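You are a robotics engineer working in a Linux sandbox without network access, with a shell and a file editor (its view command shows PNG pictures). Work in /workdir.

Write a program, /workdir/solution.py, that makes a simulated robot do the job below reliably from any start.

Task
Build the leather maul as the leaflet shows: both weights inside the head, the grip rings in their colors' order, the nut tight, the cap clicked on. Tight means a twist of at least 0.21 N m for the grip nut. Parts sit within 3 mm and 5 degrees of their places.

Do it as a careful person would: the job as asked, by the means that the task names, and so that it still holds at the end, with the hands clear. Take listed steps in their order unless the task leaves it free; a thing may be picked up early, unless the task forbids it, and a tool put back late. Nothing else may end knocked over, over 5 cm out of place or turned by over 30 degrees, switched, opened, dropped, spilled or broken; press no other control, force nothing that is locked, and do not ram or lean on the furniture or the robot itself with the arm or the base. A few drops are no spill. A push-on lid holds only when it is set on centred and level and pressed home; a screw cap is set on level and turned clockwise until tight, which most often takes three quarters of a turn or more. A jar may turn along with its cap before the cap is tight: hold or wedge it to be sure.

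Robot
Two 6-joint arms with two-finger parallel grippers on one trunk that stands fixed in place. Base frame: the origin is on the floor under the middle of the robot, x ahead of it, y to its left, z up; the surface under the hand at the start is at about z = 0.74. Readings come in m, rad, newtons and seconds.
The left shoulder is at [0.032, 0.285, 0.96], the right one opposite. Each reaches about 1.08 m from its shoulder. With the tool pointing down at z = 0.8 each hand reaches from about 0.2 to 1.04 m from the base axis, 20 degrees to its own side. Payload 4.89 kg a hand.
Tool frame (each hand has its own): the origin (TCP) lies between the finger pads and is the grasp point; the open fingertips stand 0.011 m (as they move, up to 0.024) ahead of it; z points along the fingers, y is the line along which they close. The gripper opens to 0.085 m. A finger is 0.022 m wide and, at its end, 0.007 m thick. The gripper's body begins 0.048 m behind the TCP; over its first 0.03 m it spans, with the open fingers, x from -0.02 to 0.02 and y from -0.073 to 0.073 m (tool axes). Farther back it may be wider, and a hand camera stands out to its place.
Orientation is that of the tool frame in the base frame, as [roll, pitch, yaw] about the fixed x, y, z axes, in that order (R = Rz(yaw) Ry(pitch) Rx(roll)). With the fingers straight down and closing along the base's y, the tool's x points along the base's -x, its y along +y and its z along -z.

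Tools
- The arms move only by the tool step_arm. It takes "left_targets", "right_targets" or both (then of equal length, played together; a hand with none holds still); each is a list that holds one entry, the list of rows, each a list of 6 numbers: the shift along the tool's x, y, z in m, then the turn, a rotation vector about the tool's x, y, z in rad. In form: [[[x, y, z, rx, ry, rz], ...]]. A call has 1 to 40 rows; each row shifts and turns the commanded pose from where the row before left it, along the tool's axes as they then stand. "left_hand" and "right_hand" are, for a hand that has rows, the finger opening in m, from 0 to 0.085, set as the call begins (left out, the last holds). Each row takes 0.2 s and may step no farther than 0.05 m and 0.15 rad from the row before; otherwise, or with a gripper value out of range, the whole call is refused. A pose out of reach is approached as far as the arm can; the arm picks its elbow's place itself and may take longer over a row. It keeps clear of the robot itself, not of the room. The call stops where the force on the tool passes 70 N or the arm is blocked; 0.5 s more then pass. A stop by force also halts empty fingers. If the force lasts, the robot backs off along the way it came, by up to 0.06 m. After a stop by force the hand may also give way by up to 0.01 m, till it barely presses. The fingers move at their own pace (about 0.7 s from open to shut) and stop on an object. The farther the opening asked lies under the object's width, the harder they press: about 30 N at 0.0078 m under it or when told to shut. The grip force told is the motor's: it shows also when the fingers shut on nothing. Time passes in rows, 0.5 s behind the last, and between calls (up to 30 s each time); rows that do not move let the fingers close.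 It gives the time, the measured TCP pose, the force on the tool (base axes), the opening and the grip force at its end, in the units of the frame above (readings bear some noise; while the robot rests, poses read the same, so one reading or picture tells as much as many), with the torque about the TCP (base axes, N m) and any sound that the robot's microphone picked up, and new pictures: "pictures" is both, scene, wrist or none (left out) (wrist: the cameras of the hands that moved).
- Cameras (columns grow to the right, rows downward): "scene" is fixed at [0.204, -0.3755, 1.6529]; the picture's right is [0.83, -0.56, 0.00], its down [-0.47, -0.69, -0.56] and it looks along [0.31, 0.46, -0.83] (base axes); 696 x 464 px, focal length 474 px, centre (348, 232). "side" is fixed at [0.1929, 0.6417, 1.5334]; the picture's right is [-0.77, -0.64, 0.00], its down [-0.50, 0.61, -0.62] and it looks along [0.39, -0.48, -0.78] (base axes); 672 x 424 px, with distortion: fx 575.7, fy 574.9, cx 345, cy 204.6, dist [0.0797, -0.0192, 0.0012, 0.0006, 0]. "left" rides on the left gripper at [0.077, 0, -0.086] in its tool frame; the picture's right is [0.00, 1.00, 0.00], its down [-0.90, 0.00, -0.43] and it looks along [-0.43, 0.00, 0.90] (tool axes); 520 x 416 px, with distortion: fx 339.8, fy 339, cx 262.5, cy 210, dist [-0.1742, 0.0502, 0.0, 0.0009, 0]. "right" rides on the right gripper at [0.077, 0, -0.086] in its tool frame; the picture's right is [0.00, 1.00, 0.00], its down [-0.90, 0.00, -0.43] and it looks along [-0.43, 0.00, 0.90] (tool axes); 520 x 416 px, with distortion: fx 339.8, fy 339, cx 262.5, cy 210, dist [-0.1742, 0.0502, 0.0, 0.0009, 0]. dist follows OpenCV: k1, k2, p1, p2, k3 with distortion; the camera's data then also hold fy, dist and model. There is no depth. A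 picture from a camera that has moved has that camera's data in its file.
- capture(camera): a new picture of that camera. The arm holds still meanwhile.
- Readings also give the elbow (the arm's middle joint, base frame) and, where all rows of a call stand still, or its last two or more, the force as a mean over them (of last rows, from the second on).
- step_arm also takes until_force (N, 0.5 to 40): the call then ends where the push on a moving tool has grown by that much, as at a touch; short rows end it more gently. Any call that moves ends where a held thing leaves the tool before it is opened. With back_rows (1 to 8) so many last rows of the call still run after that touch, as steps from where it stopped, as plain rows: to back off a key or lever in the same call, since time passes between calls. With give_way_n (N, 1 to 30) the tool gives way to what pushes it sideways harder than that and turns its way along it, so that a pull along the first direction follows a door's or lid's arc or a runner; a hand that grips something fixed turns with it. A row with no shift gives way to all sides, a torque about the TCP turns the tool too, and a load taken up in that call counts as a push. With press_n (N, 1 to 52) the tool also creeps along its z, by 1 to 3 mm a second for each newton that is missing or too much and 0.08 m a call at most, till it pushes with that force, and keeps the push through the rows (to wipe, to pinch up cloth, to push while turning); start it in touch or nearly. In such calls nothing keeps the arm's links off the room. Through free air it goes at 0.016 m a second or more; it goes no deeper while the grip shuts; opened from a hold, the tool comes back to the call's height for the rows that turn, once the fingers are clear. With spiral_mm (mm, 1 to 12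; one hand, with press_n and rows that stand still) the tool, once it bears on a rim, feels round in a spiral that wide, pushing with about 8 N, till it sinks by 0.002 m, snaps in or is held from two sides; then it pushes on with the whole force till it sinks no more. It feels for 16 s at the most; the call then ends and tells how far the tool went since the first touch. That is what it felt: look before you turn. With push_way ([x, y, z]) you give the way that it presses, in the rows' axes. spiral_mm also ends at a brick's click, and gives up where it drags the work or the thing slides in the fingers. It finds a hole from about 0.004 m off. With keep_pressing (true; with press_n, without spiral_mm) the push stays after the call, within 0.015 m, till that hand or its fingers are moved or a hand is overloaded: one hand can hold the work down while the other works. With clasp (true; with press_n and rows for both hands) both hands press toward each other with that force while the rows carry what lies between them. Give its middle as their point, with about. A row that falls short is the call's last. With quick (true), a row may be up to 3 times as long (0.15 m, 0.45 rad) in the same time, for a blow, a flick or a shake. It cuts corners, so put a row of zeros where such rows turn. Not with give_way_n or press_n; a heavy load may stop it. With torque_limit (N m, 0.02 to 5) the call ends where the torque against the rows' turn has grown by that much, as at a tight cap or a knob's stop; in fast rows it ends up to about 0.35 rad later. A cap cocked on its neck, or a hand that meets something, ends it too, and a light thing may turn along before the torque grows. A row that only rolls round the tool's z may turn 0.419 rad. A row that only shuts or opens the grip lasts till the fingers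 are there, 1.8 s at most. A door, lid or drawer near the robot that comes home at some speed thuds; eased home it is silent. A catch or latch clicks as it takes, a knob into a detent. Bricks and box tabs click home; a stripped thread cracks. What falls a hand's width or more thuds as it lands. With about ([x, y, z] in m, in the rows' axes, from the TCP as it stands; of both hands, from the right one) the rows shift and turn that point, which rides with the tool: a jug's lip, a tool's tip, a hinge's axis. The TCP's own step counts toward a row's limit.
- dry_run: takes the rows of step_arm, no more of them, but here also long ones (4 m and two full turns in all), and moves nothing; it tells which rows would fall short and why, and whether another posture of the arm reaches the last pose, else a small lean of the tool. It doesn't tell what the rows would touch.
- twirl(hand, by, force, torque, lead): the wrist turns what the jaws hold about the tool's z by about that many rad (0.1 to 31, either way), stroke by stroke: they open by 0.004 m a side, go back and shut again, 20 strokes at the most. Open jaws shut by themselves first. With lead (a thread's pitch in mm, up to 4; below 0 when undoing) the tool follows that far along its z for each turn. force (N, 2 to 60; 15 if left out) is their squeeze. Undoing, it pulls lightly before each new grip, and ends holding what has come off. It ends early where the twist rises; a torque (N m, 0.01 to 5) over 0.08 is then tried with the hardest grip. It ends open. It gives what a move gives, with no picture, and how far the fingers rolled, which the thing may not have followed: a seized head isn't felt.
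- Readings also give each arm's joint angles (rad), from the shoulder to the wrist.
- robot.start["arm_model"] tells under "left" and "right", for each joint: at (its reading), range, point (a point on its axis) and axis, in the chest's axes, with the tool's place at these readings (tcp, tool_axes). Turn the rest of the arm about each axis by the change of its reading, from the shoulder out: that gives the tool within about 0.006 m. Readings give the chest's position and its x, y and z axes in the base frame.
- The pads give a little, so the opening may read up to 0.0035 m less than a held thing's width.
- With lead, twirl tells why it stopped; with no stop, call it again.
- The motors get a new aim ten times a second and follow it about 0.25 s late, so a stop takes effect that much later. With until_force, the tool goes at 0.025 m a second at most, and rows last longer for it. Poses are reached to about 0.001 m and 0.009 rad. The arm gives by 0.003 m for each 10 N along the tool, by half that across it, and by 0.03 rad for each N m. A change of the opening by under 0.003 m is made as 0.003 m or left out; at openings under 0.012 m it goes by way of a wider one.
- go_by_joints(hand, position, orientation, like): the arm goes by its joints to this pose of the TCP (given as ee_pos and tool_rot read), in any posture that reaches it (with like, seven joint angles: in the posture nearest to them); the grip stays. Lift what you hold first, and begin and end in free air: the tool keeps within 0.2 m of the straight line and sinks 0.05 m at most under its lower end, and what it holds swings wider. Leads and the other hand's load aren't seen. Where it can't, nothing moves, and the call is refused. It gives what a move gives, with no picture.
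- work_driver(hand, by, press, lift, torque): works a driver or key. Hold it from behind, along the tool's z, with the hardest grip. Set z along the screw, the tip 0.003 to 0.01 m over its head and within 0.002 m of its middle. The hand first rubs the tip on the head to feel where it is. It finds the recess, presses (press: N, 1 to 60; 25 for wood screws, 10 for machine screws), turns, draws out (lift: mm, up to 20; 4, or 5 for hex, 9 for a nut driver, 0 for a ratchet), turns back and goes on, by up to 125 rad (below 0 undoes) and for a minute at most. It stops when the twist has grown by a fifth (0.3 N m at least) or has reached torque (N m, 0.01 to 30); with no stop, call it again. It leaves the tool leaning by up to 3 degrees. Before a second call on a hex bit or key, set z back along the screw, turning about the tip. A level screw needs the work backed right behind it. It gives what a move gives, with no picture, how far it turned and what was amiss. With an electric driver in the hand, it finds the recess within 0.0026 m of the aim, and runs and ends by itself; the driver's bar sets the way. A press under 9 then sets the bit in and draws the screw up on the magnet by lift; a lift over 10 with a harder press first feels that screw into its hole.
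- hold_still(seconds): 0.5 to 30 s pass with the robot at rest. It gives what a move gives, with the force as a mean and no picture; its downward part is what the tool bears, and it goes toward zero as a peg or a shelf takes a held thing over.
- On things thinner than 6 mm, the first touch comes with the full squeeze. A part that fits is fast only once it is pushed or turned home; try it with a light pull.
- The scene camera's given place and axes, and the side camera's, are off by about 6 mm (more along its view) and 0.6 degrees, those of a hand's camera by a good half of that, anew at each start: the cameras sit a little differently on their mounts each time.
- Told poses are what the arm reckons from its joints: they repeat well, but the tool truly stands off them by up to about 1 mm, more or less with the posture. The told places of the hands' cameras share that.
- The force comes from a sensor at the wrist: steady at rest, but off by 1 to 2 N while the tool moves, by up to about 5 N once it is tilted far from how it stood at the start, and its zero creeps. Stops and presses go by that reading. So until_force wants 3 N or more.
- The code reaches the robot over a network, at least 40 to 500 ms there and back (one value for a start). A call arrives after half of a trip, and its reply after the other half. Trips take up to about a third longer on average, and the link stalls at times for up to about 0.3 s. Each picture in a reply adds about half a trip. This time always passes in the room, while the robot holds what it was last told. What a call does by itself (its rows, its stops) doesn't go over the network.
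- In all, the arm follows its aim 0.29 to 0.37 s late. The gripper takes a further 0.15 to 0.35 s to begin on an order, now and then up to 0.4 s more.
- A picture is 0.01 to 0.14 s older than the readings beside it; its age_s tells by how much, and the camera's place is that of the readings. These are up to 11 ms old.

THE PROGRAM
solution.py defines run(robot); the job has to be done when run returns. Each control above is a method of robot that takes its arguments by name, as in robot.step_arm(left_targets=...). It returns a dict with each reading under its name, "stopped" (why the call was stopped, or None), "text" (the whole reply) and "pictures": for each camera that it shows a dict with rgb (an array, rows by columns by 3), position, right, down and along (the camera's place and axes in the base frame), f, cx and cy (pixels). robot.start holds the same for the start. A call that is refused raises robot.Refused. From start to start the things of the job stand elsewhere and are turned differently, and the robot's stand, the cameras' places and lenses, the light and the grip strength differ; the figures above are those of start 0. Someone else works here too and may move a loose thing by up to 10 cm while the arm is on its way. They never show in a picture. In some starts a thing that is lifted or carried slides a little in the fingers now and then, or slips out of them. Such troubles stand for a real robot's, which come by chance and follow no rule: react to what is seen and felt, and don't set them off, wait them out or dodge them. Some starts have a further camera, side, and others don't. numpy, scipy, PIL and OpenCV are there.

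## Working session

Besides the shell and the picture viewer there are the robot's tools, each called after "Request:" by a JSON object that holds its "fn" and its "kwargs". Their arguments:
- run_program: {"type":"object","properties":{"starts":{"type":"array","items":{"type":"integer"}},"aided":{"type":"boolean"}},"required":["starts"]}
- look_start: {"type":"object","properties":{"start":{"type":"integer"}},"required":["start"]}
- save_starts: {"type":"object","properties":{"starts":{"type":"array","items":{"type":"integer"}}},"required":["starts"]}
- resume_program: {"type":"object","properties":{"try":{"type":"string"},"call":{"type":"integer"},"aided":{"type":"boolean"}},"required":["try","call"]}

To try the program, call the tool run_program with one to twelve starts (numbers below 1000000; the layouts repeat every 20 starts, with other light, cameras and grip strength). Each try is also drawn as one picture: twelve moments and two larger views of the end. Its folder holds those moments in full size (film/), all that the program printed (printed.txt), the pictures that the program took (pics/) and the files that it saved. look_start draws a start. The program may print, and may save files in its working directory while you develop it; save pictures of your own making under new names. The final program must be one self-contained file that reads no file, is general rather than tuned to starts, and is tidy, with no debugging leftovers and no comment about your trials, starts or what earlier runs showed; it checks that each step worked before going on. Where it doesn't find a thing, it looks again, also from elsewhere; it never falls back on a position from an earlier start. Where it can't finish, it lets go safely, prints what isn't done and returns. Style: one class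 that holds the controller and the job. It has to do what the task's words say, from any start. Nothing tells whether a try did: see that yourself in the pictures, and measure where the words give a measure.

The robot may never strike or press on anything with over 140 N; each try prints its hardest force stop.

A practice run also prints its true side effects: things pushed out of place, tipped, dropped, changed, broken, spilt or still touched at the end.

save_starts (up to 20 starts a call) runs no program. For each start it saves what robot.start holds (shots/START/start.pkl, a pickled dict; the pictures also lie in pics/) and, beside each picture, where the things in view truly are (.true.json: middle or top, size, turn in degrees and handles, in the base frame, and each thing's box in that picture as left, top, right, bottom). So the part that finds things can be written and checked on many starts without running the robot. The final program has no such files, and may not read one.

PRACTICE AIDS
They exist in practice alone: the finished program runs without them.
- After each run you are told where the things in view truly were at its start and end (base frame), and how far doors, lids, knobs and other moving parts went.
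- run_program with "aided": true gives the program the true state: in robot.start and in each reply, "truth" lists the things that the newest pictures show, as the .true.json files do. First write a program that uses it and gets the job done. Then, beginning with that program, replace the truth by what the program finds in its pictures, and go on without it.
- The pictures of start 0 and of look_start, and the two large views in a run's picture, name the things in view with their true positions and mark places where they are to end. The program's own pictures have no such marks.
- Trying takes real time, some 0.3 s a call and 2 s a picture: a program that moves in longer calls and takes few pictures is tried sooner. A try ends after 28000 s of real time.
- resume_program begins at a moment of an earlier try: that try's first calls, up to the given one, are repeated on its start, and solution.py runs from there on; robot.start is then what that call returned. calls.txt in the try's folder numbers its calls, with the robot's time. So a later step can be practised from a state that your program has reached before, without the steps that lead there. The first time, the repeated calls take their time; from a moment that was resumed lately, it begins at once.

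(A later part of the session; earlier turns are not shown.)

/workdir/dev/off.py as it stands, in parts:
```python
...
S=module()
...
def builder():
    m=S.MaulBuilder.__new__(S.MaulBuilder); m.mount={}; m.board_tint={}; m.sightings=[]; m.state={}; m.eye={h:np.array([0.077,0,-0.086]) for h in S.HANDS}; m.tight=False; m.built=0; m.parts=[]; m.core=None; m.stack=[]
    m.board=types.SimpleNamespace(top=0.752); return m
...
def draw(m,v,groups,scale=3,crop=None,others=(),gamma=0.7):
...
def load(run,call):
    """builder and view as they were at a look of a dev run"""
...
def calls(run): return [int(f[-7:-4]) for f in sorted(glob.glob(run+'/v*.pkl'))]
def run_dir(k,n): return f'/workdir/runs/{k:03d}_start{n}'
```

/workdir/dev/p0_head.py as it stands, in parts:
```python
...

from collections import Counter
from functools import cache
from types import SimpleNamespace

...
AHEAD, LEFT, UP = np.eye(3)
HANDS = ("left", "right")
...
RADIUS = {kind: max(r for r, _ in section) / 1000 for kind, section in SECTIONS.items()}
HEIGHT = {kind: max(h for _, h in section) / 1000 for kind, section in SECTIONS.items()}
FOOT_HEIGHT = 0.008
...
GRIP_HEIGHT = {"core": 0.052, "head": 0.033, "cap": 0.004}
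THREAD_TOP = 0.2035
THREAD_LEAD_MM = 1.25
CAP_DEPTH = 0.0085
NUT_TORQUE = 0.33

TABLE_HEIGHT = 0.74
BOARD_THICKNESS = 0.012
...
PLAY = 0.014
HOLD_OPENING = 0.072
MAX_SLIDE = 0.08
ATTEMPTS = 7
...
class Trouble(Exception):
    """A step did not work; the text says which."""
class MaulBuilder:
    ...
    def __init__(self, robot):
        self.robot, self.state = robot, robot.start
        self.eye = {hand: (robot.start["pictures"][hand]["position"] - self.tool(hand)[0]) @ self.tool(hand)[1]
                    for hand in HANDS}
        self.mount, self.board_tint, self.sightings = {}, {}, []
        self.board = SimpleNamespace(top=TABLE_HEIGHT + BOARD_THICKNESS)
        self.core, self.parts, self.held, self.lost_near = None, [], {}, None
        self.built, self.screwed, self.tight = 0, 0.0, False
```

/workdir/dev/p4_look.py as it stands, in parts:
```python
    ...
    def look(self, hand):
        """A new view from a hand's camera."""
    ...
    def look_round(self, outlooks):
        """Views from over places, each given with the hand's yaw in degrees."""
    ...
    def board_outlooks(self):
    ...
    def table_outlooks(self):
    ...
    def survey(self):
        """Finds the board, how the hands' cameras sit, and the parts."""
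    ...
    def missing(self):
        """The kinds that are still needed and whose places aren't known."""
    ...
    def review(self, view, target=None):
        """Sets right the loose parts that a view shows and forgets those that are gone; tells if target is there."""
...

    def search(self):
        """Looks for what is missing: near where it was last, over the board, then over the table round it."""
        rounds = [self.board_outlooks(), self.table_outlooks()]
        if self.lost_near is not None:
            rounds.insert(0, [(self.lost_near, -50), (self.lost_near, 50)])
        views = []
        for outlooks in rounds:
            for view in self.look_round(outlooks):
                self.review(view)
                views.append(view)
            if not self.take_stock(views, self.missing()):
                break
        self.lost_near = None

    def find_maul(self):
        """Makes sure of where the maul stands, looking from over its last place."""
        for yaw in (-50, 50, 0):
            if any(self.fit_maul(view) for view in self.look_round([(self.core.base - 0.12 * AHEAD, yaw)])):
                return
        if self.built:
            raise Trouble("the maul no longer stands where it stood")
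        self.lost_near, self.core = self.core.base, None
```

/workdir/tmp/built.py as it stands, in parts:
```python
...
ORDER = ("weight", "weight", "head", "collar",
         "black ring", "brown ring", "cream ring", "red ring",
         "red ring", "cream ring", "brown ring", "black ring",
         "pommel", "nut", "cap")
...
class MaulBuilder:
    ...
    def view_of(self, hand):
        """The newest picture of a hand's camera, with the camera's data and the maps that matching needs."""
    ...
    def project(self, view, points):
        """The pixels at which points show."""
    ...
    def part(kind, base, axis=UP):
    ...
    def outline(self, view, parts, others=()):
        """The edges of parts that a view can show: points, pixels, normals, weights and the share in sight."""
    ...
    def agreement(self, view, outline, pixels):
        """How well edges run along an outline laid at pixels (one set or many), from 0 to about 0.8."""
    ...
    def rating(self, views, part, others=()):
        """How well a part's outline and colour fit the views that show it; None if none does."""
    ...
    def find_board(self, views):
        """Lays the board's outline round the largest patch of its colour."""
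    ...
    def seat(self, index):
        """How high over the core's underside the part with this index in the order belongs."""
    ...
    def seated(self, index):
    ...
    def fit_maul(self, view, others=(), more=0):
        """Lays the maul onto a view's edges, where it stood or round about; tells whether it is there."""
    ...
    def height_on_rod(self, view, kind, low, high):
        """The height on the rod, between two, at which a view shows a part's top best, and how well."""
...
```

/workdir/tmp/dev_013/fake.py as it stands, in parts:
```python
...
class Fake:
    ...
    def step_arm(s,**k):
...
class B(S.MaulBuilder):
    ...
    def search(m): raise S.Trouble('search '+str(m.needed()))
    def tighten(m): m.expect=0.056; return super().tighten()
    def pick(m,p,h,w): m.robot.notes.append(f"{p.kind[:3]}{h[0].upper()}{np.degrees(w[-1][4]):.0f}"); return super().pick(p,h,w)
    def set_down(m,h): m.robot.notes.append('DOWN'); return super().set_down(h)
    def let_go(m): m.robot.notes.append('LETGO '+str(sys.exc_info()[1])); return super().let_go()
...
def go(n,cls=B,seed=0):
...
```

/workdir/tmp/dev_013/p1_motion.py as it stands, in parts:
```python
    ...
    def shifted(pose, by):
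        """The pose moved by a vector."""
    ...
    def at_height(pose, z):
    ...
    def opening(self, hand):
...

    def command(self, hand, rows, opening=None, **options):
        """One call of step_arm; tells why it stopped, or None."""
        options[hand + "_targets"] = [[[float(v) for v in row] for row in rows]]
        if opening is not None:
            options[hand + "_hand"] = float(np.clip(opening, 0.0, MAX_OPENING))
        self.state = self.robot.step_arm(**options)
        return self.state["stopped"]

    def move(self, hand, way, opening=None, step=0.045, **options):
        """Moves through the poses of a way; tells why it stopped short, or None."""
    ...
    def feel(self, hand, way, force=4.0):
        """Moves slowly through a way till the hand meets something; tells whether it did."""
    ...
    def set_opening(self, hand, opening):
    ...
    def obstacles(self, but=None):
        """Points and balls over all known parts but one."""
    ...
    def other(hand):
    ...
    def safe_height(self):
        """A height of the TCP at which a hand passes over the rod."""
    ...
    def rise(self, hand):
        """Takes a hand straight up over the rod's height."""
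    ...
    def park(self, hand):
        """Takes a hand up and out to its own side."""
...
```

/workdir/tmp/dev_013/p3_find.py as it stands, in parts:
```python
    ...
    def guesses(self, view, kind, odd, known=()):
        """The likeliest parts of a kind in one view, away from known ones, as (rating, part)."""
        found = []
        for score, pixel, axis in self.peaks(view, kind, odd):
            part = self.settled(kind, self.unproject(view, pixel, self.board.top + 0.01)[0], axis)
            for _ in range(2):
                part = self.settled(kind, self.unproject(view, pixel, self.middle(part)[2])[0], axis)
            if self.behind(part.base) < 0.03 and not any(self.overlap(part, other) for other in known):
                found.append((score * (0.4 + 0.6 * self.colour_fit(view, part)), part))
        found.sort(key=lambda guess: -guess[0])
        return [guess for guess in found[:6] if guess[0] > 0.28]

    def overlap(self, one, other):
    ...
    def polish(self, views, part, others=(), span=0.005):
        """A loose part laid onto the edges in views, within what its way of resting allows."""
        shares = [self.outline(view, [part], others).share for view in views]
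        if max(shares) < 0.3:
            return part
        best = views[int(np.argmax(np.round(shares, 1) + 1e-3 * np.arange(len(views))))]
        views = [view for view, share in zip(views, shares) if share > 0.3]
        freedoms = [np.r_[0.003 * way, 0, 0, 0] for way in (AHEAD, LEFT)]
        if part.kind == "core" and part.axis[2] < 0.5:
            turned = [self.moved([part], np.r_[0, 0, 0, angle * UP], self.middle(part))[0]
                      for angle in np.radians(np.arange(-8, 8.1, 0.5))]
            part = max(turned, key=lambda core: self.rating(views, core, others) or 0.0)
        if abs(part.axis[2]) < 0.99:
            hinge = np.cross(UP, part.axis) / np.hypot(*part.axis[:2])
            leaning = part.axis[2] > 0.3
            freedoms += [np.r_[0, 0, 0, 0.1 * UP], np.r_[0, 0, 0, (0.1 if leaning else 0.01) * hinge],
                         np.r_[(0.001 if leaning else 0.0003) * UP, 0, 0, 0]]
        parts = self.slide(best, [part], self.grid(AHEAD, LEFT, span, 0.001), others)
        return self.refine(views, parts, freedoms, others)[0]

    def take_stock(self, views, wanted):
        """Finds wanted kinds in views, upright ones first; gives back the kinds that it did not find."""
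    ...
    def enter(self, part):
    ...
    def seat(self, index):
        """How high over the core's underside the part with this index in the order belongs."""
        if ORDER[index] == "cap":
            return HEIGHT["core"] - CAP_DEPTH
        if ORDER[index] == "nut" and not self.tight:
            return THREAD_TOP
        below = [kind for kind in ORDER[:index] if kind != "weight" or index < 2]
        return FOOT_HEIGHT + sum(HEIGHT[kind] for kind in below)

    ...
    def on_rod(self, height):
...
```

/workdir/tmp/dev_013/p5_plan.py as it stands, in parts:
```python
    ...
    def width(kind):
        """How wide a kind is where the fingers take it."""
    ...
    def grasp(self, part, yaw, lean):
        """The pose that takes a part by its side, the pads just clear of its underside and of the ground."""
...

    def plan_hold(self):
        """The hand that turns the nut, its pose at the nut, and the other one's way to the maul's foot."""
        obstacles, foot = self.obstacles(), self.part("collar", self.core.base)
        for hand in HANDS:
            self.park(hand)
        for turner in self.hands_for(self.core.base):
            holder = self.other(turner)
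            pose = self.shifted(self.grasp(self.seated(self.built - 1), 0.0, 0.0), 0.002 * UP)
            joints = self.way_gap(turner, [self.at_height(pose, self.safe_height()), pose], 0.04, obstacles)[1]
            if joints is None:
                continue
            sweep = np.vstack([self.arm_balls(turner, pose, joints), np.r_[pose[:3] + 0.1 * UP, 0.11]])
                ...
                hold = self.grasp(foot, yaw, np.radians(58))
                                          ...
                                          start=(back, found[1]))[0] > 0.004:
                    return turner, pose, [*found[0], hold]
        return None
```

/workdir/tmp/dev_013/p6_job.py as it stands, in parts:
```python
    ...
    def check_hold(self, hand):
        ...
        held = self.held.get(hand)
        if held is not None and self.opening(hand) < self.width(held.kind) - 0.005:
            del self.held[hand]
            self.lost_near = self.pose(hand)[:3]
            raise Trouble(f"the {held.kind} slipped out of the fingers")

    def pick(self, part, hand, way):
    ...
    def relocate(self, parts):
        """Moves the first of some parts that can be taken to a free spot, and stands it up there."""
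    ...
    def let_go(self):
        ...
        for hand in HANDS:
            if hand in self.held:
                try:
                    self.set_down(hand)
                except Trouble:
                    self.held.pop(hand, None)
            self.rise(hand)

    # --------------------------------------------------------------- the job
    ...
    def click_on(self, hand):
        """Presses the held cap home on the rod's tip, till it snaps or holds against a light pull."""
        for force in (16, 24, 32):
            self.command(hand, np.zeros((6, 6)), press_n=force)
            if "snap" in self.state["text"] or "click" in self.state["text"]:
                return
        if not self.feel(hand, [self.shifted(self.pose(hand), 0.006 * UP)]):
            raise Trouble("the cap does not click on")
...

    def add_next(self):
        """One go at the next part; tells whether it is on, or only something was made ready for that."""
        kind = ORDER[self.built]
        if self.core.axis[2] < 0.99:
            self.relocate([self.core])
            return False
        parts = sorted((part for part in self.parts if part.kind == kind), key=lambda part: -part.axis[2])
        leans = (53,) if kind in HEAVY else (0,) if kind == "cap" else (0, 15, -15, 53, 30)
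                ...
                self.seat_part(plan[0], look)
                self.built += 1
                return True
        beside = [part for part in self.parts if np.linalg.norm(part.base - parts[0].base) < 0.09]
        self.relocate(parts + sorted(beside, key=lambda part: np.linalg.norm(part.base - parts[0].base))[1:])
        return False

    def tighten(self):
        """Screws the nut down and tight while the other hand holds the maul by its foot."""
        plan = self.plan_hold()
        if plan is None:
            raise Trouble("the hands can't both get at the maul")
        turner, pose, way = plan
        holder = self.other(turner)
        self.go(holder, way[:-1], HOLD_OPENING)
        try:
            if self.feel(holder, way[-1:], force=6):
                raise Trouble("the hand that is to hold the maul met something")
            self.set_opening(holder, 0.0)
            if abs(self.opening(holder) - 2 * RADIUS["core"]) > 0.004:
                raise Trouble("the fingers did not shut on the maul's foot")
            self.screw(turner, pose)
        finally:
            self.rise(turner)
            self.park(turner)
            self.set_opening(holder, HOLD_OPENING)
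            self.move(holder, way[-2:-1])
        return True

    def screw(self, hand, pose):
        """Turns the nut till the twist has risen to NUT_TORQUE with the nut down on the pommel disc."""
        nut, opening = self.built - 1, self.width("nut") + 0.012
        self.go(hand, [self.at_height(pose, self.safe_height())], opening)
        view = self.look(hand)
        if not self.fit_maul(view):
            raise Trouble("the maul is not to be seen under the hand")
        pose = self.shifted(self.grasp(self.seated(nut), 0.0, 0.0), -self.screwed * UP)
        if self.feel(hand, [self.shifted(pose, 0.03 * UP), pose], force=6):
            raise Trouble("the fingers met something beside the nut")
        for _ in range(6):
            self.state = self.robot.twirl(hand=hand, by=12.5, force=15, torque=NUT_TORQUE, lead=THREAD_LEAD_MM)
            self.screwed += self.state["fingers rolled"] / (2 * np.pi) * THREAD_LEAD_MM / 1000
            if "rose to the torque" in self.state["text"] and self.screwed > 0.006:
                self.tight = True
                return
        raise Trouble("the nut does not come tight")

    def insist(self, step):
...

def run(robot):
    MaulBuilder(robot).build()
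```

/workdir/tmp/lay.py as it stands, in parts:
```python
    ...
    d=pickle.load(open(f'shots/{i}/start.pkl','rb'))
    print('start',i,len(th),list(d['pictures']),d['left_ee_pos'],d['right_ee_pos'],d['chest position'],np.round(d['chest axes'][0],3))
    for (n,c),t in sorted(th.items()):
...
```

```bash
cd /workdir; grep -h -B1 "press_n" runs/013_start*/log.txt | grep -v '^--' | cut -c1-150 | head -40; cat > tmp/n2.py <<'E'
import sys,pickle; sys.path.insert(0,'dev')
from off import *
for n in (22,24,25,30,32,33,34):
    r=run_dir(13,n); out=[]
    for c in calls(r)[6:]:
        d=pickle.load(open(f'{r}/v{c:03d}.pkl','rb')); h=d['hand']
        if d['state'][h+'_opening']>0.083 and d['built']>0 and len(out)<4:
            m,v=load(r,c); ok=m.fit_maul(v); res=[]
            for i in (m.built,m.built-1):
                st=m.seat(i); o=m.outline(v,[m.seated(i)],[m.core]).share
                res.append(f"{m.height_on_rod(v,S.ORDER[i],st-0.002,st+0.002)[1]:.2f}({o:.1f})")
            out.append(f"{S.ORDER[m.built]} {ok} next {res[0]} last {res[1]}")
    print(n,out)
E
OMP_NUM_THREADS=1 python3 tmp/n2.py
```

```text
[267 794s] lower met 0.8 aim 0.2135
[268 796s]     r 6 {'press_n': 16} [ 0.6315 -0.1184  0.9926 -0.0056 -0.009 ] F [0.4, -3.0, 16.0] op 0.0218 40.9 heard: snap
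[351 1224s] lower met 1.0 aim 0.2135
[352 1226s]     l 6 {'press_n': 16} [ 0.6318 -0.0113  0.9931 -0.0036 -0.014 ] F [-1.7, 0.3, 16.0] op 0.0218 34.6 heard: snap
[286 913s] lower met 0.1 aim 0.2135
[287 915s]     r 6 {'press_n': 16} [ 0.7173 -0.171   0.9933 -0.2616  0.002 ] F [0.3, 0.4, 14.8] op 0.0221 31.0 heard: snap
[254 784s] lower met 0.1 aim 0.2135
[255 786s]     l 6 {'press_n': 16} [ 0.5139  0.086   0.9916 -0.0004 -0.007 ] F [-2.2, 1.0, 15.4] op 0.022 24.8 
[256 788s]     l 6 {'press_n': 24} [ 0.5149  0.0863  0.9868 -0.0004 -0.011 ] F [-3.5, 0.0, 23.5] op 0.0216 24.3 
[257 791s]     l 6 {'press_n': 32} [ 0.5149  0.086   0.9867 -0.0004 -0.012 ] F [-3.9, 1.5, 32.5] op 0.0216 24.7 
[258 792s]     l 2 {'until_force': 4.0} [ 0.5148  0.0862  0.9867 -0.0004 -0.011 ] F [-1.5, 0.3, 0.6] op 0.0216 24.6 stopped in row 2 (left hand): the 
[259 794s]     l 6 {'press_n': 16} [ 0.5147  0.0862  0.9867 -0.0004 -0.009 ] F [-0.6, 0.2, 15.3] op 0.0216 25.0 
[259 720s] lower met -0.5 aim 0.2135
[260 722s]     l 6 {'press_n': 16} [ 0.4901  0.176   0.9925 -0.0047 -0.018 ] F [-1.4, 0.9, 16.1] op 0.0219 34.4 
[261 724s]     l 6 {'press_n': 24} [ 0.4904  0.1759  0.9925 -0.0047 -0.019 ] F [-2.9, 1.3, 23.0] op 0.0219 35.2 
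[262 726s]     l 6 {'press_n': 32} [ 0.491   0.1756  0.9899 -0.0057 -0.023 ] F [-3.2, 1.6, 28.6] op 0.0219 34.7 
[263 727s]     l 2 {'until_force': 4.0} [ 0.4909  0.1756  0.9899 -0.0057 -0.021 ] F [-0.4, 0.6, 0.4] op 0.0219 34.8 stopped in row 2 (left hand): the 
[264 729s]     l 6 {'press_n': 16} [ 0.4907  0.1757  0.9899 -0.0057 -0.021 ] F [-1.2, 1.0, 16.2] op 0.0219 34.8 
[251 721s] lower met 0.8 aim 0.2135
[252 723s]     l 6 {'press_n': 16} [ 0.5774 -0.164   0.993   0.7836 -0.011 ] F [-1.3, 1.1, 14.2] op 0.0217 28.0 heard: snap
[268 871s] lower met 0.9 aim 0.2135
[269 873s]     r 6 {'press_n': 16} [ 0.7092  0.0639  0.9925 -0.0016  0.005 ] F [-0.9, -0.5, 13.8] op 0.0217 19.2 heard: snap
[260 741s] lower met 1.4 aim 0.2135
[261 743s]     l 6 {'press_n': 16} [ 0.6214  0.032   0.9925  0.7856 -0.002 ] F [-1.4, -1.7, 16.8] op 0.0221 31.8 heard: snap
[278 797s] lower met 0.6 aim 0.2135
[279 799s]     r 6 {'press_n': 16} [ 0.5587  0.0202  0.9937 -0.7856 -0.009 ] F [-2.7, -1.3, 16.3] op 0.022 23.6 heard: snap
[312 1136s] lower met 1.1 aim 0.2135
[313 1138s]     r 6 {'press_n': 16} [ 0.6024  0.1736  0.9933 -0.7876 -0.    ] F [-0.2, -0.8, 14.9] op 0.0215 34.7 heard: snap
22 ['head False next 0.00(0.0) last 0.00(0.0)', 'head False next 0.00(0.0) last 0.00(0.0)']
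24 ['cream ring True next 0.61(0.8) last 0.77(0.7)', 'cream ring True next 0.35(0.7) last 0.72(0.7)']
25 ['weight True next 0.22(0.8) last 0.70(0.6)', 'weight True next 0.31(0.7) last 0.70(0.6)', 'weight True next 0.23(0.7) last 0.70(0.6)', 'weight True next 0.27(0.7) last 0.67(0.6)']
30 ['nut True next 0.00(0.0) last 0.00(0.0)', 'nut True next 0.00(0.0) last 0.00(0.1)']
32 ['weight True next -0.05(0.7) last 0.63(0.6)', 'weight True next 0.20(0.7) last 0.68(0.6)']
33 ['cream ring True next 0.16(0.7) last 0.77(0.7)', 'cream ring True next 0.09(0.4) last 0.80(0.4)']
34 ['brown ring True next 0.48(0.7) last 0.67(0.7)', 'brown ring True next 0.30(0.8) last 0.76(0.8)']
```

```bash
cd /workdir; cat > tmp/c1.py <<'E'
import sys,pickle; sys.path.insert(0,'dev')
from off import *
r=run_dir(13,27); m0,_=load(r,19); vs=[load(r,c)[1] for c in calls(r)[:6]]
m=m0; print(m.core, [x for x in m.state['truth'] if 'core' in x['name']])
for c in (19,21,24,26,28,30): vs.append(load(r,c)[1])
core=load(r,30)[0].core; print(core)
ims=[]
for v in vs:
    o=m.outline(v,[core])
    if o.share>0.2:
        print(f"{o.share:.2f}",[f"{m.agreement(v,o,m.project(v,o.points+d*core.axis)):.2f}" for d in np.arange(-0.012,0.0121,0.002)])
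        ims.append(draw(m,v,[[core]],scale=1))
cv2.imwrite('tmp/o.png',np.vstack([np.hstack((ims+[0*ims[0]]*9)[i:i+3]) for i in range(0,9,3)]))
E
OMP_NUM_THREADS=1 python3 tmp/c1.py
```

```text
namespace(kind='core', base=array([ 0.56, -0.14,  0.77]), axis=array([-1.  ,  0.01, -0.09]), rating=np.float64(0.47635891712012485)) [{'name': 'maul core', 'centre': [0.44, -0.143, 0.756], 'size': [0.056, 0.056, 0.222], 'yaw': -102.0, 'tilt': 97, 'foot_top_z': [0.705, 0.807]}]
namespace(kind='core', base=array([ 0.55, -0.14,  0.77]), axis=array([-0.99, -0.  , -0.13]), rating=np.float64(0.5435347337265785))
0.66 ['0.28', '0.36', '0.41', '0.45', '0.44', '0.50', '0.57', '0.52', '0.41', '0.35', '0.32', '0.30', '0.27']
0.38 ['0.02', '0.18', '0.30', '0.35', '0.24', '0.37', '0.49', '0.34', '0.20', '0.13', '0.08', '0.05', '0.01']
0.69 ['0.25', '0.31', '0.38', '0.41', '0.37', '0.38', '0.39', '0.34', '0.28', '0.28', '0.27', '0.25', '0.25']
0.71 ['0.22', '0.22', '0.33', '0.27', '0.25', '0.26', '0.43', '0.23', '0.18', '0.21', '0.21', '0.15', '0.17']
0.61 ['0.18', '0.19', '0.30', '0.24', '0.23', '0.30', '0.44', '0.20', '0.18', '0.19', '0.21', '0.11', '0.12']
1.00 ['0.29', '0.31', '0.36', '0.32', '0.26', '0.31', '0.43', '0.45', '0.36', '0.28', '0.25', '0.30', '0.34']
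1.00 ['0.28', '0.31', '0.36', '0.33', '0.27', '0.34', '0.45', '0.44', '0.35', '0.28', '0.26', '0.31', '0.32']
0.72 ['0.24', '0.27', '0.34', '0.28', '0.26', '0.28', '0.45', '0.24', '0.19', '0.23', '0.21', '0.15', '0.18']
0.63 ['0.13', '0.16', '0.24', '0.21', '0.23', '0.28', '0.45', '0.22', '0.18', '0.20', '0.21', '0.13', '0.13']
```

View /workdir/tmp/o.png

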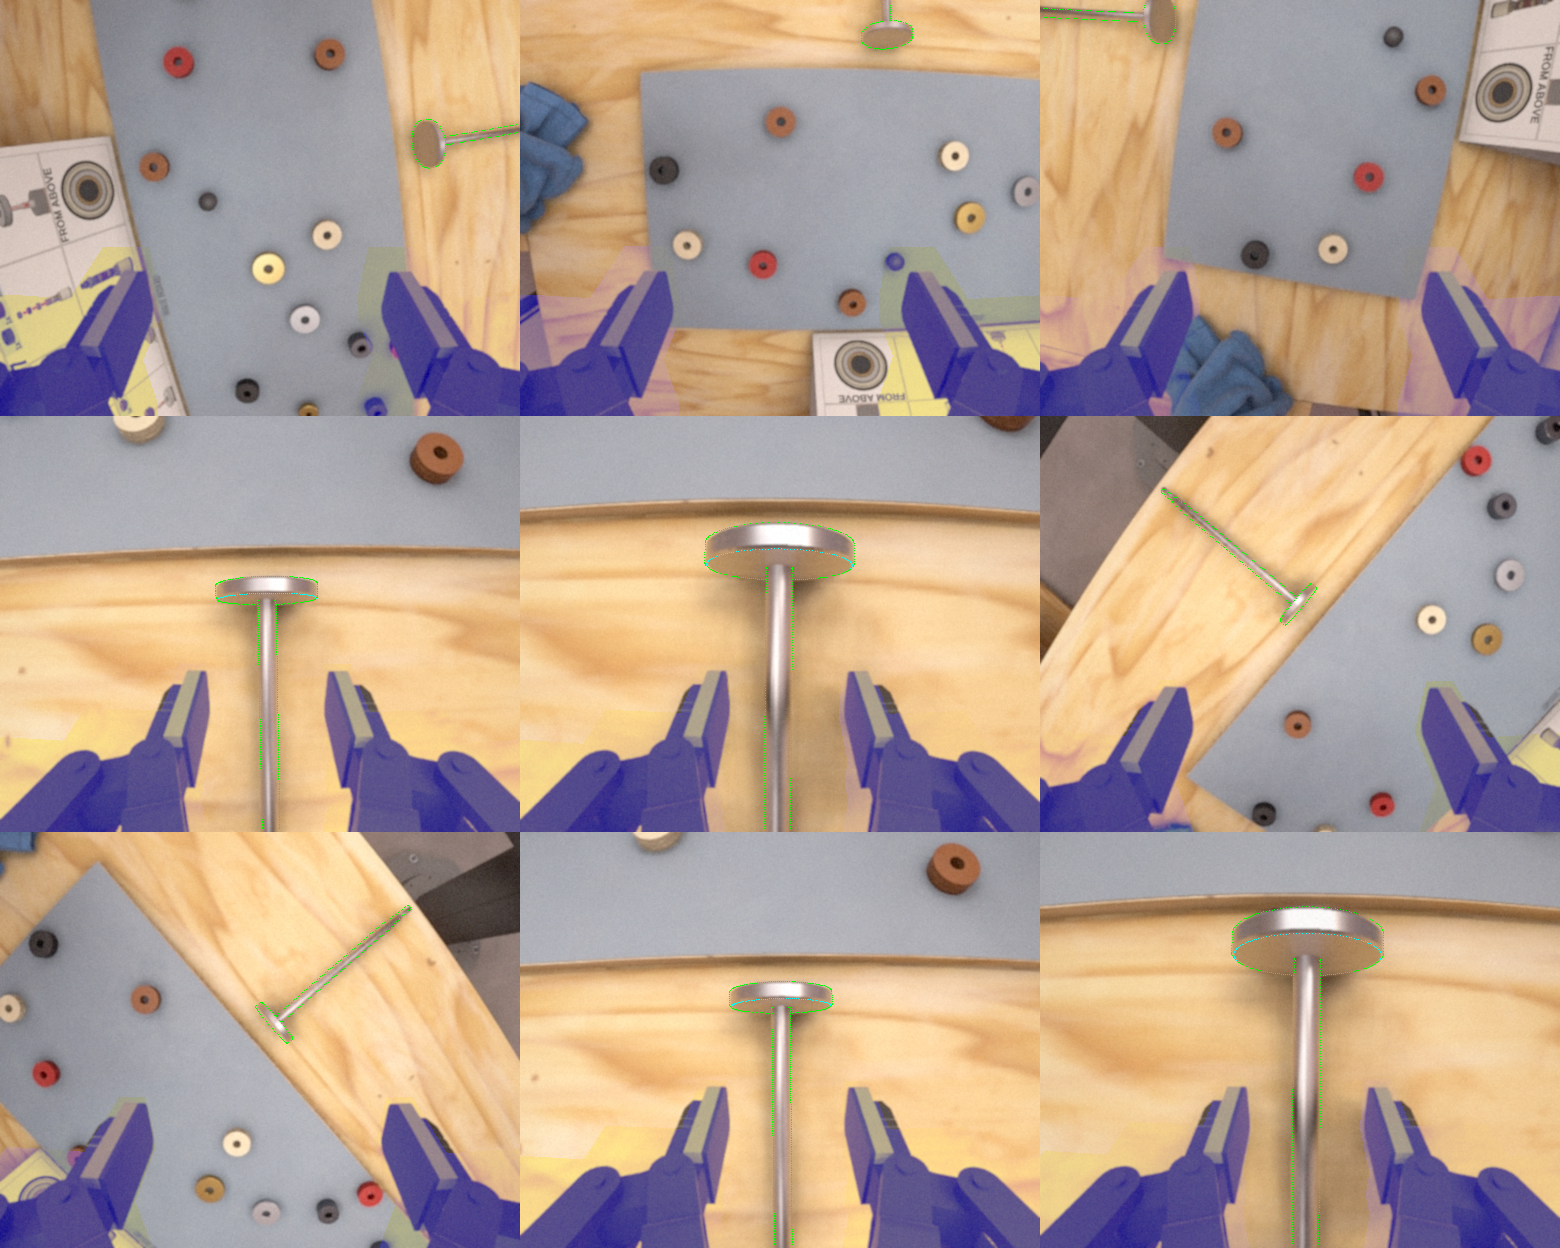

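```bash
cd /workdir; python3 - <<'E'
def edit(p,*pairs):
    s=open(p).read()
    for a,b in pairs:
        assert s.count(a)==1,(p,a,s.count(a)); s=s.replace(a,b)
    open(p,'w').write(s)
def between(p,a,b):
    s=open(p).read(); return s[s.index(a):s.index(b)]
edit('dev/p0_head.py',
 ("from collections import Counter\n","import re\nfrom collections import Counter\n"),
 ("NUT_TORQUE = 0.33\n","NUT_TORQUE = 0.33\nLEAST_TWIST = 0.23\n"),
 ("THREAD_TOP = 0.2035\n","THREAD_TOP = 0.2035\nTHREAD_END = 0.1947\n"),
 ("MAX_SLIDE = 0.08","MAX_SLIDE = 0.05"),
 ("self.built, self.screwed, self.tight = 0, 0.0, False","self.built, self.nut_height, self.tight = 0, THREAD_TOP, False"))
edit('dev/p1_motion.py',
 ('''    def command(self''','''    def call(self, control, **arguments):
        """Works one of the robot's controls and tells why it stopped, or None. A refusal leaves fresh readings."""
        try:
            self.state = control(**arguments)
        except self.robot.Refused as refusal:
            self.state = self.robot.hold_still(seconds=0.5)
            raise Trouble(str(refusal)) from refusal
        return self.state["stopped"]

    def command(self'''),
 ('''        self.state = self.robot.step_arm(**options)
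        return self.state["stopped"]
''','''        return self.call(self.robot.step_arm, **options)
'''))
edit('dev/p3_find.py',
 ('''        if ORDER[index] == "nut" and not self.tight:
            return THREAD_TOP
''','''        if ORDER[index] == "nut":
            return self.nut_height
'''),
 ('''            part = max(turned, key=lambda core: self.rating(views, core, others) or 0.0)
''','''            part = max(turned, key=lambda core: self.rating(views, core, others) or 0.0)
            span += FOOT_HEIGHT
'''))
edit('dev/p4_look.py',
 (between('dev/p4_look.py','    def search(','    def find_maul(') ,'''    def search(self):
        """Looks for what is missing: near where it was last, over the board, then over the table round it."""
        rounds, near, views = [self.board_outlooks(), self.table_outlooks()], self.lost_near, []
        if near is not None:
            rounds.insert(0, [(near, -50), (near, 50)])
        for outlooks in rounds:
            for view in self.look_round(outlooks):
                self.review(view)
                views.append(view)
            lacking = self.take_stock(views, self.missing())
            if near is not None and ORDER[self.built] in lacking:
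                self.look_on_rod(near)
            near = self.lost_near = None
            if not self.missing():
                return

    def look_on_rod(self, lost_near):
        """Sees whether the next part, if it was lost over the rod, has slid down to its seat."""
        if self.core is None or np.linalg.norm((lost_near - self.core.base)[:2]) > 0.04:
            return
        view, kind, seat = self.find_maul(), ORDER[self.built], self.seat(self.built)
        height, score = self.height_on_rod(view, kind, seat - HEIGHT[kind] - 0.004, HEIGHT["core"])
        if score > 0.5 and abs(height - seat) < 0.005:
            if kind == "cap":
                self.enter(self.part(kind, self.on_rod(height)))
            else:
                self.built += 1

'''))
s=open('dev/p4_look.py').read(); s=s[:s.index('    def find_maul(')]+'''    def find_maul(self):
        """Makes sure of where the maul stands, looking from round its last place; gives the view that shows it."""
        inward = LEFT * np.sign(self.board.centre[1] - self.core.base[1])
        for aside in (0.1 * inward, -0.1 * inward, -0.12 * AHEAD):
            for view in self.look_round([(self.core.base + aside, 0)]):
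                if self.fit_maul(view):
                    return view
        if not self.built:
            self.lost_near, self.core = self.core.base, None
        raise Trouble("the maul no longer stands where it stood")
'''; open('dev/p4_look.py','w').write(s)
p='dev/p6_job.py'
edit(p,
 ('''        if held is not None and self.opening(hand) < self.width(held.kind) - 0.005:
''','''        if held is None:
            return
        if self.opening(hand) < self.width(held.kind) - 0.005 or "left the tool" in self.state["text"]:
'''),
 ('''        for force in (16, 24, 32):
            self.command(hand, np.zeros((6, 6)), press_n=force)
            if "snap" in self.state["text"] or "click" in self.state["text"]:
                return
''','''        heard = self.state["text"]
        for force in (16, 24, 32):
            self.command(hand, np.zeros((6, 6)), press_n=force)
            if re.search("snap|click", heard + self.state["text"]):
                return
'''),
 (between(p,'    def add_next(','        parts = sorted((part'),'''    def add_next(self):
        """One go at the next part: puts it on, or else moves it or a neighbour to where a hand can take it."""
        kind = ORDER[self.built]
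'''),
 ('''                self.built += 1
                return True
''','''                self.built += 1
                return
'''),
 ('''[0].base))[1:])
        return False
''','''[0].base))[1:])
'''),
 (between(p,'    def tighten(','def run(robot)'),'''    def tighten(self):
        """Screws the nut down and tight while the other hand holds the maul by its foot."""
        self.find_maul()
        plan = self.plan_hold()
        if plan is None:
            raise Trouble("the hands can't both get at the maul")
        turner, way = plan
        holder = self.other(turner)
        self.go(holder, way[:-1], HOLD_OPENING)
        try:
            if self.feel(holder, way[-1:], force=6):
                raise Trouble("the hand that is to hold the maul met something")
            self.set_opening(holder, 0.0)
            if abs(self.opening(holder) - 2 * RADIUS["core"]) > 0.004:
                raise Trouble("the fingers did not shut on the maul's foot")
            self.screw(turner)
        finally:
            self.set_opening(turner, self.width("nut") + PLAY)
            self.park(turner)
            self.set_opening(holder, HOLD_OPENING)
            self.move(holder, way[-2:-1])

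    def measure_nut(self, hand):
        """Takes a hand up over the nut and sees how high on the rod that stands."""
        self.set_opening(hand, self.width("nut") + PLAY)
        self.rise(hand)
        self.go(hand, [self.at_height(self.nut_grasp(), self.safe_height())])
        view = self.look(hand)
        found = self.fit_maul(view, more=-1)
        height, score = self.height_on_rod(view, "nut", THREAD_END - 0.004, HEIGHT["core"])
        if not found or score < 0.4:
            raise Trouble("the nut is not to be seen under the hand")
        self.nut_height = height

    def twirl(self, hand):
        """Gives the nut two turns at most; tells the twist that it resisted with, or 0 if it ran free."""
        try:
            self.call(self.robot.twirl, hand=hand, by=4 * np.pi, force=15, torque=NUT_TORQUE, lead=THREAD_LEAD_MM)
        except Trouble:
            return 0.0
        if "rose to the torque" in self.state["text"]:
            return NUT_TORQUE
        slipped = re.search(r"at about ([\\d.]+) N m", self.state["text"])
        return float(slipped.group(1)) if slipped else 0.0

    def screw(self, hand):
        """Turns the nut till it is seen down on the pommel disc and has resisted with enough twist."""
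        self.measure_nut(hand)
        for _ in range(8):
            pose = self.nut_grasp()
            if self.feel(hand, [pose], force=6):
                raise Trouble("the fingers met something beside the nut")
            twist = self.twirl(hand)
            self.measure_nut(hand)
            if twist >= LEAST_TWIST and self.nut_height < THREAD_END + 0.0025:
                self.tight = True
                return
        raise Trouble("the nut does not come tight")

    def needed(self):
        """What the next step needs and whose place isn't known, or None."""
        if self.core is None:
            return "core"
        return None if any(part.kind == ORDER[self.built] for part in self.parts) else ORDER[self.built]

    def take_step(self):
        """Looks for whatever is lost, then has one go at what comes next."""
        if self.lost_near is not None or self.needed():
            self.search()
        if self.needed():
            raise Trouble(f"the {self.needed()} is not to be found")
        if self.core.axis[2] < 0.99:
            self.relocate([self.core])
        elif ORDER[self.built] == "cap" and not self.tight:
            self.tighten()
        else:
            self.add_next()

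    def assemble(self):
        """Takes step after step, each a few times at most, with free hands after whatever goes wrong."""
        tries, reasons = Counter(), {}
        while self.built < len(ORDER):
            stage = (self.built, self.tight)
            tries[stage] += 1
            if tries[stage] > ATTEMPTS:
                raise Trouble(reasons.get(stage, f"no hand can take the {ORDER[self.built]} to the rod"))
            try:
                self.take_step()
            except Trouble as trouble:
                reasons[stage] = str(trouble)
                self.let_go()

    def build(self):
        """Does the whole job and takes the hands clear; where it can't, it says what is left."""
        try:
            self.survey()
            self.assemble()
        except Trouble as trouble:
            left = [*ORDER[self.built:], *([] if self.tight else ["tightening the nut"])]
            print(f"Not finished: {trouble}. Still to do: {', '.join(left)}.")
        for hand in HANDS:
            with suppress(Trouble):
                self.park(hand)


'''),
 ('''                self.set_down(hand)
                self.find_maul()
                break
''','''                self.set_down(hand)
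                self.find_maul()
                raise Trouble("the maul was not to be seen under the hand")
'''),
 ('''            if hand in self.held:
                try:
                    self.set_down(hand)
                except Trouble:
                    self.held.pop(hand, None)
            self.rise(hand)
''','''            for _ in range(2):
                with suppress(Trouble):
                    if hand in self.held:
                        self.set_down(hand)
                    self.rise(hand)
            self.held.pop(hand, None)
'''))
edit('dev/p0_head.py',("from functools import cache\n","from contextlib import suppress\nfrom functools import cache\n"))
edit('dev/p5_plan.py',
 ('''    def plan_hold(self):
        """The hand that turns the nut, its pose at the nut, and the other one's way to the maul's foot."""''',
  '''    def nut_grasp(self):
        """The pose that takes the nut on the rod, the fingertips well clear of the pommel disc."""
        return self.grasp(self.part("nut", self.on_rod(self.nut_height + 0.0025)), 0.0, 0.0)

    def plan_hold(self):
        """The hand that turns the nut and the other one's way to the maul's foot; None if there is none."""'''),
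 ('''        obstacles, foot = self.obstacles(), self.part("collar", self.core.base)
''','''        obstacles, foot, pose = self.obstacles(), self.part("collar", self.core.base), self.nut_grasp()
'''),
 ('''            pose = self.shifted(self.grasp(self.seated(self.built - 1), 0.0, 0.0), 0.002 * UP)
''',''),
 ("return turner, pose, [*found[0], hold]","return turner, [*found[0], hold]"))
E
cat dev/fake.py
```

```text
"""kinematic stand-in for the robot and the vision, to check planning without the simulator"""
import pickle,json,glob,sys,time,numpy as np,types
sys.path.insert(0,'/workdir/dev')
from off import S,kind
from scipy.spatial.transform import Rotation as Rot
class Fake:
    class Refused(Exception): pass
    def __init__(s,n):
        s.start=pickle.load(open(f'/workdir/shots/{n}/start.pkl','rb')); th={}
        for f in glob.glob(f'/workdir/shots/{n}/pics/*.true.json'):
            for t in json.load(open(f))['things']: th[(t['name'],tuple(t['centre']))]=t
        s.truth=list(th.values()); s.st=dict(s.start); s.m=None; s.notes=[]
    def step_arm(s,**k):
        st=s.st=dict(s.st); st['text']='heard: snap'
        for h in('left','right'):
            if h+'_targets' not in k: continue
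            p=np.array(st[h+'_ee_pos']);R=Rot.from_euler('xyz',st[h+'_tool_rot']).as_matrix(); q=np.array(st[h+'_joint angles'])
            rows=k[h+'_targets'][0]; assert 0<len(rows)<=40
            for r in rows:
                assert np.linalg.norm(r[:3])<=0.05 and np.linalg.norm(r[3:])<=0.15,r
                p=p+R@r[:3];R=R@Rot.from_rotvec(r[3:]).as_matrix()
                q2=s.m.solve(h,np.r_[p,np.arctan2(-R[0,1],R[1,1]),np.arctan2(R[2,0],-R[2,2])],q)
                if q2 is None: s.notes.append(f'unreachable {h} {p.round(2)}') if not s.notes or 'unreach' not in s.notes[-1] else 0
                else: q=q2
            st[h+'_ee_pos']=list(p);st[h+'_tool_rot']=list(Rot.from_matrix(R).as_euler('xyz'));st[h+'_joint angles']=list(q)
            if h+'_hand' in k: st[h+'_opening']=k[h+'_hand'] or s.m.expect
            st['time']+=0.2*len(rows)+0.8
        return st
    def twirl(s,**k): return {**s.st,'text':'rose to the torque','fingers rolled':40}
class B(S.MaulBuilder):
    def survey(m):
        st=m.robot.start; m.find_board([m.view_of(p,c if c in S.HANDS else None) for c,p in st['pictures'].items()])
        m.board.half=np.array([0.1625,0.4175]); m.look_round(m.board_outlooks())
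        for t in m.robot.truth:
            k=kind(t['name'])
            if k not in S.HEIGHT: continue
            c=np.array(t['centre']); ax=S.UP
            if t['tilt']>60: a=m.rng.uniform(0,6.28) if k!='core' else m.rng.choice([1.57,-1.57])+m.rng.uniform(-.4,.4); ax=np.r_[np.cos(a),np.sin(a),0]
            elif t['tilt']>10: ax=np.array([-np.sin(.63),0,np.cos(.63)]); c[0]=m.board.centre[0]-m.board.half[0]-0.007
            if k=='core' and ax[2]<.5: c=c-0.107*ax
            m.enter(m.settled(k,c,ax))
        for k in m.missing():
            m.robot.notes.append('added '+k); m.enter(m.settled(k,m.free_spots(0.03)[0],S.UP))
        m.shuffle()
    def shuffle(m): pass
    def look(m,h): return types.SimpleNamespace(tool=m.tool(h),hand=h)
    def review(m,v,t=None): return True
    def calibrate(m,h): pass
    def polish(m,v,p,*a,**k): m.expect=m.width(p.kind); return p
    def fit_held(m,v,h): return h,1
    def fit_maul(m,*a,**k): return True
    def rod_in_sight(m,h): return True
    def score(m,*a): return 1
    def height_on_rod(m,v,k,lo,hi): return lo,1
    def search(m): raise S.Trouble('search '+str(m.needed()))
    def tighten(m): m.expect=0.056; return super().tighten()
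    def pick(m,p,h,w): m.robot.notes.append(f"{p.kind[:3]}{h[0].upper()}{np.degrees(w[-1][4]):.0f}"); return super().pick(p,h,w)
    def set_down(m,h): m.robot.notes.append('DOWN'); return super().set_down(h)
    def let_go(m): m.robot.notes.append('LETGO '+str(sys.exc_info()[1])); return super().let_go()
    def plan_thread(m,h,held,o,st):
        r=super().plan_thread(h,held,o,st)
        if r and h in m.held and held.kind in S.HEAVY and r[1]-m.seat(m.built)>0.001: m.robot.notes.append(f'fall{1000*(r[1]-m.seat(m.built)):.0f}')
        return r
def go(n,cls=B,seed=0):
    r=Fake(n); m=cls(r); r.m=m; m.rng=np.random.default_rng(seed+n); t=time.time(); m.build()
    print(n,m.built,f"sim {r.st['time']:.0f} cpu {time.time()-t:.0f}",' '.join(r.notes),flush=True)
if __name__=='__main__':
    for n in map(int,sys.argv[1:]): go(n)
```

```bash
cd /workdir; python3 - <<'E'
def edit(p,*pairs):
    s=open(p).read()
    for a,b in pairs:
        assert s.count(a)==1,(p,a,s.count(a)); s=s.replace(a,b)
    open(p,'w').write(s)
edit('dev/fake.py',("m.find_board([m.view_of(p,c if c in S.HANDS else None) for c,p in st['pictures'].items()])","m.find_board([m.view_of(h) for h in S.HANDS])"))
edit('dev/off.py',("m.tight=False;","m.tight=False; m.nut_height=S.THREAD_TOP;"))
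E
(OMP_NUM_THREADS=1 timeout 560 python3 dev/fake.py 0 1 2 3 4 5 6 7 8 9 > tmp/f1.txt 2>&1 &  OMP_NUM_THREADS=1 timeout 560 python3 dev/fake.py 10 11 12 13 15 16 17 18 19 > tmp/f2.txt 2>&1; wait); cat tmp/f1.txt tmp/f2.txt
```

```text
0 15 sim 410 cpu 19 weiR53 weiL53 heaL53 colR53 blaR53 broR53 creR0 redL0 redR0 creR0 broR0 blaR0 pomR15 nutR0 capL0
1 15 sim 413 cpu 17 weiR53 weiL53 heaL53 colL53 blaL53 broR53 creR0 redR0 redR0 creR0 broR0 blaR0 pomL0 nutL0 capR0
2 15 sim 408 cpu 22 weiR53 weiL53 heaL53 colR53 blaR53 broR53 creR0 redR0 redR0 creR0 broR15 blaR0 pomL0 nutR0 capR0
3 15 sim 419 cpu 25 weiL53 weiL53 heaL53 colL53 blaR53 broR53 creR0 redR0 redR0 creR0 broL15 blaR0 pomL0 nutL0 capL0
4 15 sim 455 cpu 35 weiL53 weiL53 heaL53 colL53 blaL53 broR53 creR0 redR0 redR0 creR0 broR20 DOWN broL0 blaR0 pomR15 nutL0 capR45 DOWN capL0
5 15 sim 453 cpu 21 weiL53 weiL53 heaL53 colR53 blaL53 broR53 creR0 redR0 redR20 DOWN redL0 creR0 broL15 blaR0 pomL0 nutR0 capR0
6 15 sim 411 cpu 24 weiL53 weiL53 heaL53 colL53 blaR53 broR53 creR0 redR0 redR0 creR0 broR0 blaR0 pomL0 nutL15 capR0
7 15 sim 462 cpu 58 corR35 DOWN weiL53 weiL53 heaL53 colR53 blaL53 broR53 creR0 redL15 redR0 creR0 broR0 blaR0 pomR0 nutL15 capR15 DOWN capR0
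8 15 sim 415 cpu 19 weiL53 weiL53 heaL53 colL53 blaR53 broR53 creR0 redR0 redR0 creR0 broL0 blaR0 pomL0 nutL0 capL0
9 15 sim 422 cpu 21 weiR53 weiL53 heaL53 colR53 blaL53 broR53 creR0 redL0 redR0 creR0 broR15 blaR0 pomR15 nutL0 capL0
10 15 sim 416 cpu 18 weiL53 weiL53 heaL53 colL53 blaR53 broR53 creR0 redR0 redR0 creR0 broR0 blaR0 pomL15 nutL0 capL0
11 15 sim 419 cpu 19 weiL53 weiL53 heaL53 colR53 blaL53 broR53 creR0 redR0 redR0 creR0 broR0 blaR0 pomL0 nutR0 capL0
12 15 sim 448 cpu 53 weiL53 weiL53 heaL53 colL53 blaR53 broR53 creR0 redR0 redR0 creR0 broR0 blaR0 pomR15 nutL0 capL15 DOWN capR0
13 15 sim 413 cpu 18 weiL53 weiL53 heaL53 colR53 blaR53 broR53 creR0 redR0 redR0 creR0 broR0 blaR0 pomL0 nutR0 capL0
15 15 sim 439 cpu 21 weiL53 weiL53 heaL53 colL53 blaR53 broR53 creR0 redR0 redR0 creR20 DOWN creR0 broL0 blaR0 pomL0 nutL0 capR0
16 15 sim 425 cpu 22 weiL53 weiL53 heaL53 colL53 blaL53 broR53 creR0 redR0 redR0 creR0 broL15 blaR0 pomL0 nutR0 capL0
17 15 sim 430 cpu 18 weiR53 weiL53 heaL53 colR53 blaL53 broR53 creR0 redL0 redR0 creR0 broR0 blaR0 pomR0 nutL0 capL0
18 15 sim 406 cpu 18 weiL53 weiL53 heaL53 colL53 blaR53 broR53 creR0 redR0 redR0 creR0 broR0 blaR0 pomL0 nutR0 capL0
19 15 sim 441 cpu 24 weiL53 weiL53 heaL53 colR53 blaL53 broR15 creR0 redR0 redR0 creR0 broR0 blaR0 pomL0 nutL15 capR15 DOWN capL0
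```

```bash
cd /workdir; python3 - <<'E'
import pickle
def edit(p,*pairs):
    s=open(p).read()
    for a,b in pairs:
        assert s.count(a)==1,(p,a,s.count(a)); s=s.replace(a,b)
    open(p,'w').write(s)
edit('dev/p6_job.py',("""            self.lost_near = self.pose(hand)[:3]
""","""            self.lost_near = self.pose(hand)[:3]
            self.set_opening(hand, self.width(held.kind) + PLAY)
"""))
for n in (0,100,1,101,5,105):
    s=pickle.load(open(f'shots/{n}/start.pkl','rb')); print(n,s['left_ee_pos'],s['right_ee_pos'])
E
python3 - <<'E'
import json,glob
out={}
for n in range(20):
    for f in glob.glob(f'/workdir/shots/{n}/pics/*.true.json'):
        for t in json.load(open(f))['things']:
            if 'core' in t['name']: out[n]=t['centre'][:2]
print(out); open('/workdir/tmp/cores.txt','w').write(repr(out))
E
```

```text
0 [0.5283, 0.1869, 1.0912] [0.6144, -0.3387, 1.0834]
100 [0.5184, 0.2138, 1.107] [0.5281, -0.1879, 1.0682]
1 [0.5246, 0.1986, 1.0961] [0.5148, -0.2214, 1.0883]
101 [0.5834, 0.1509, 1.0486] [0.4946, -0.2637, 1.139]
5 [0.5595, 0.0381, 1.061] [0.4942, -0.4281, 1.054]
105 [0.5491, 0.1124, 1.1076] [0.5051, -0.3237, 1.0552]
{0: [0.495, -0.071], 1: [0.511, 0.051], 2: [0.63, -0.118], 3: [0.605, 0.075], 4: [0.632, -0.011], 5: [0.596, -0.092], 6: [0.583, 0.134], 7: [0.44, -0.143], 8: [0.514, 0.086], 9: [0.591, -0.048], 10: [0.489, 0.178], 11: [0.578, -0.165], 12: [0.711, 0.061], 13: [0.621, 0.032], 14: [0.56, 0.024], 15: [0.604, 0.175], 16: [0.577, -0.091], 17: [0.533, -0.003], 18: [0.536, -0.052], 19: [0.639, -0.052]}
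```

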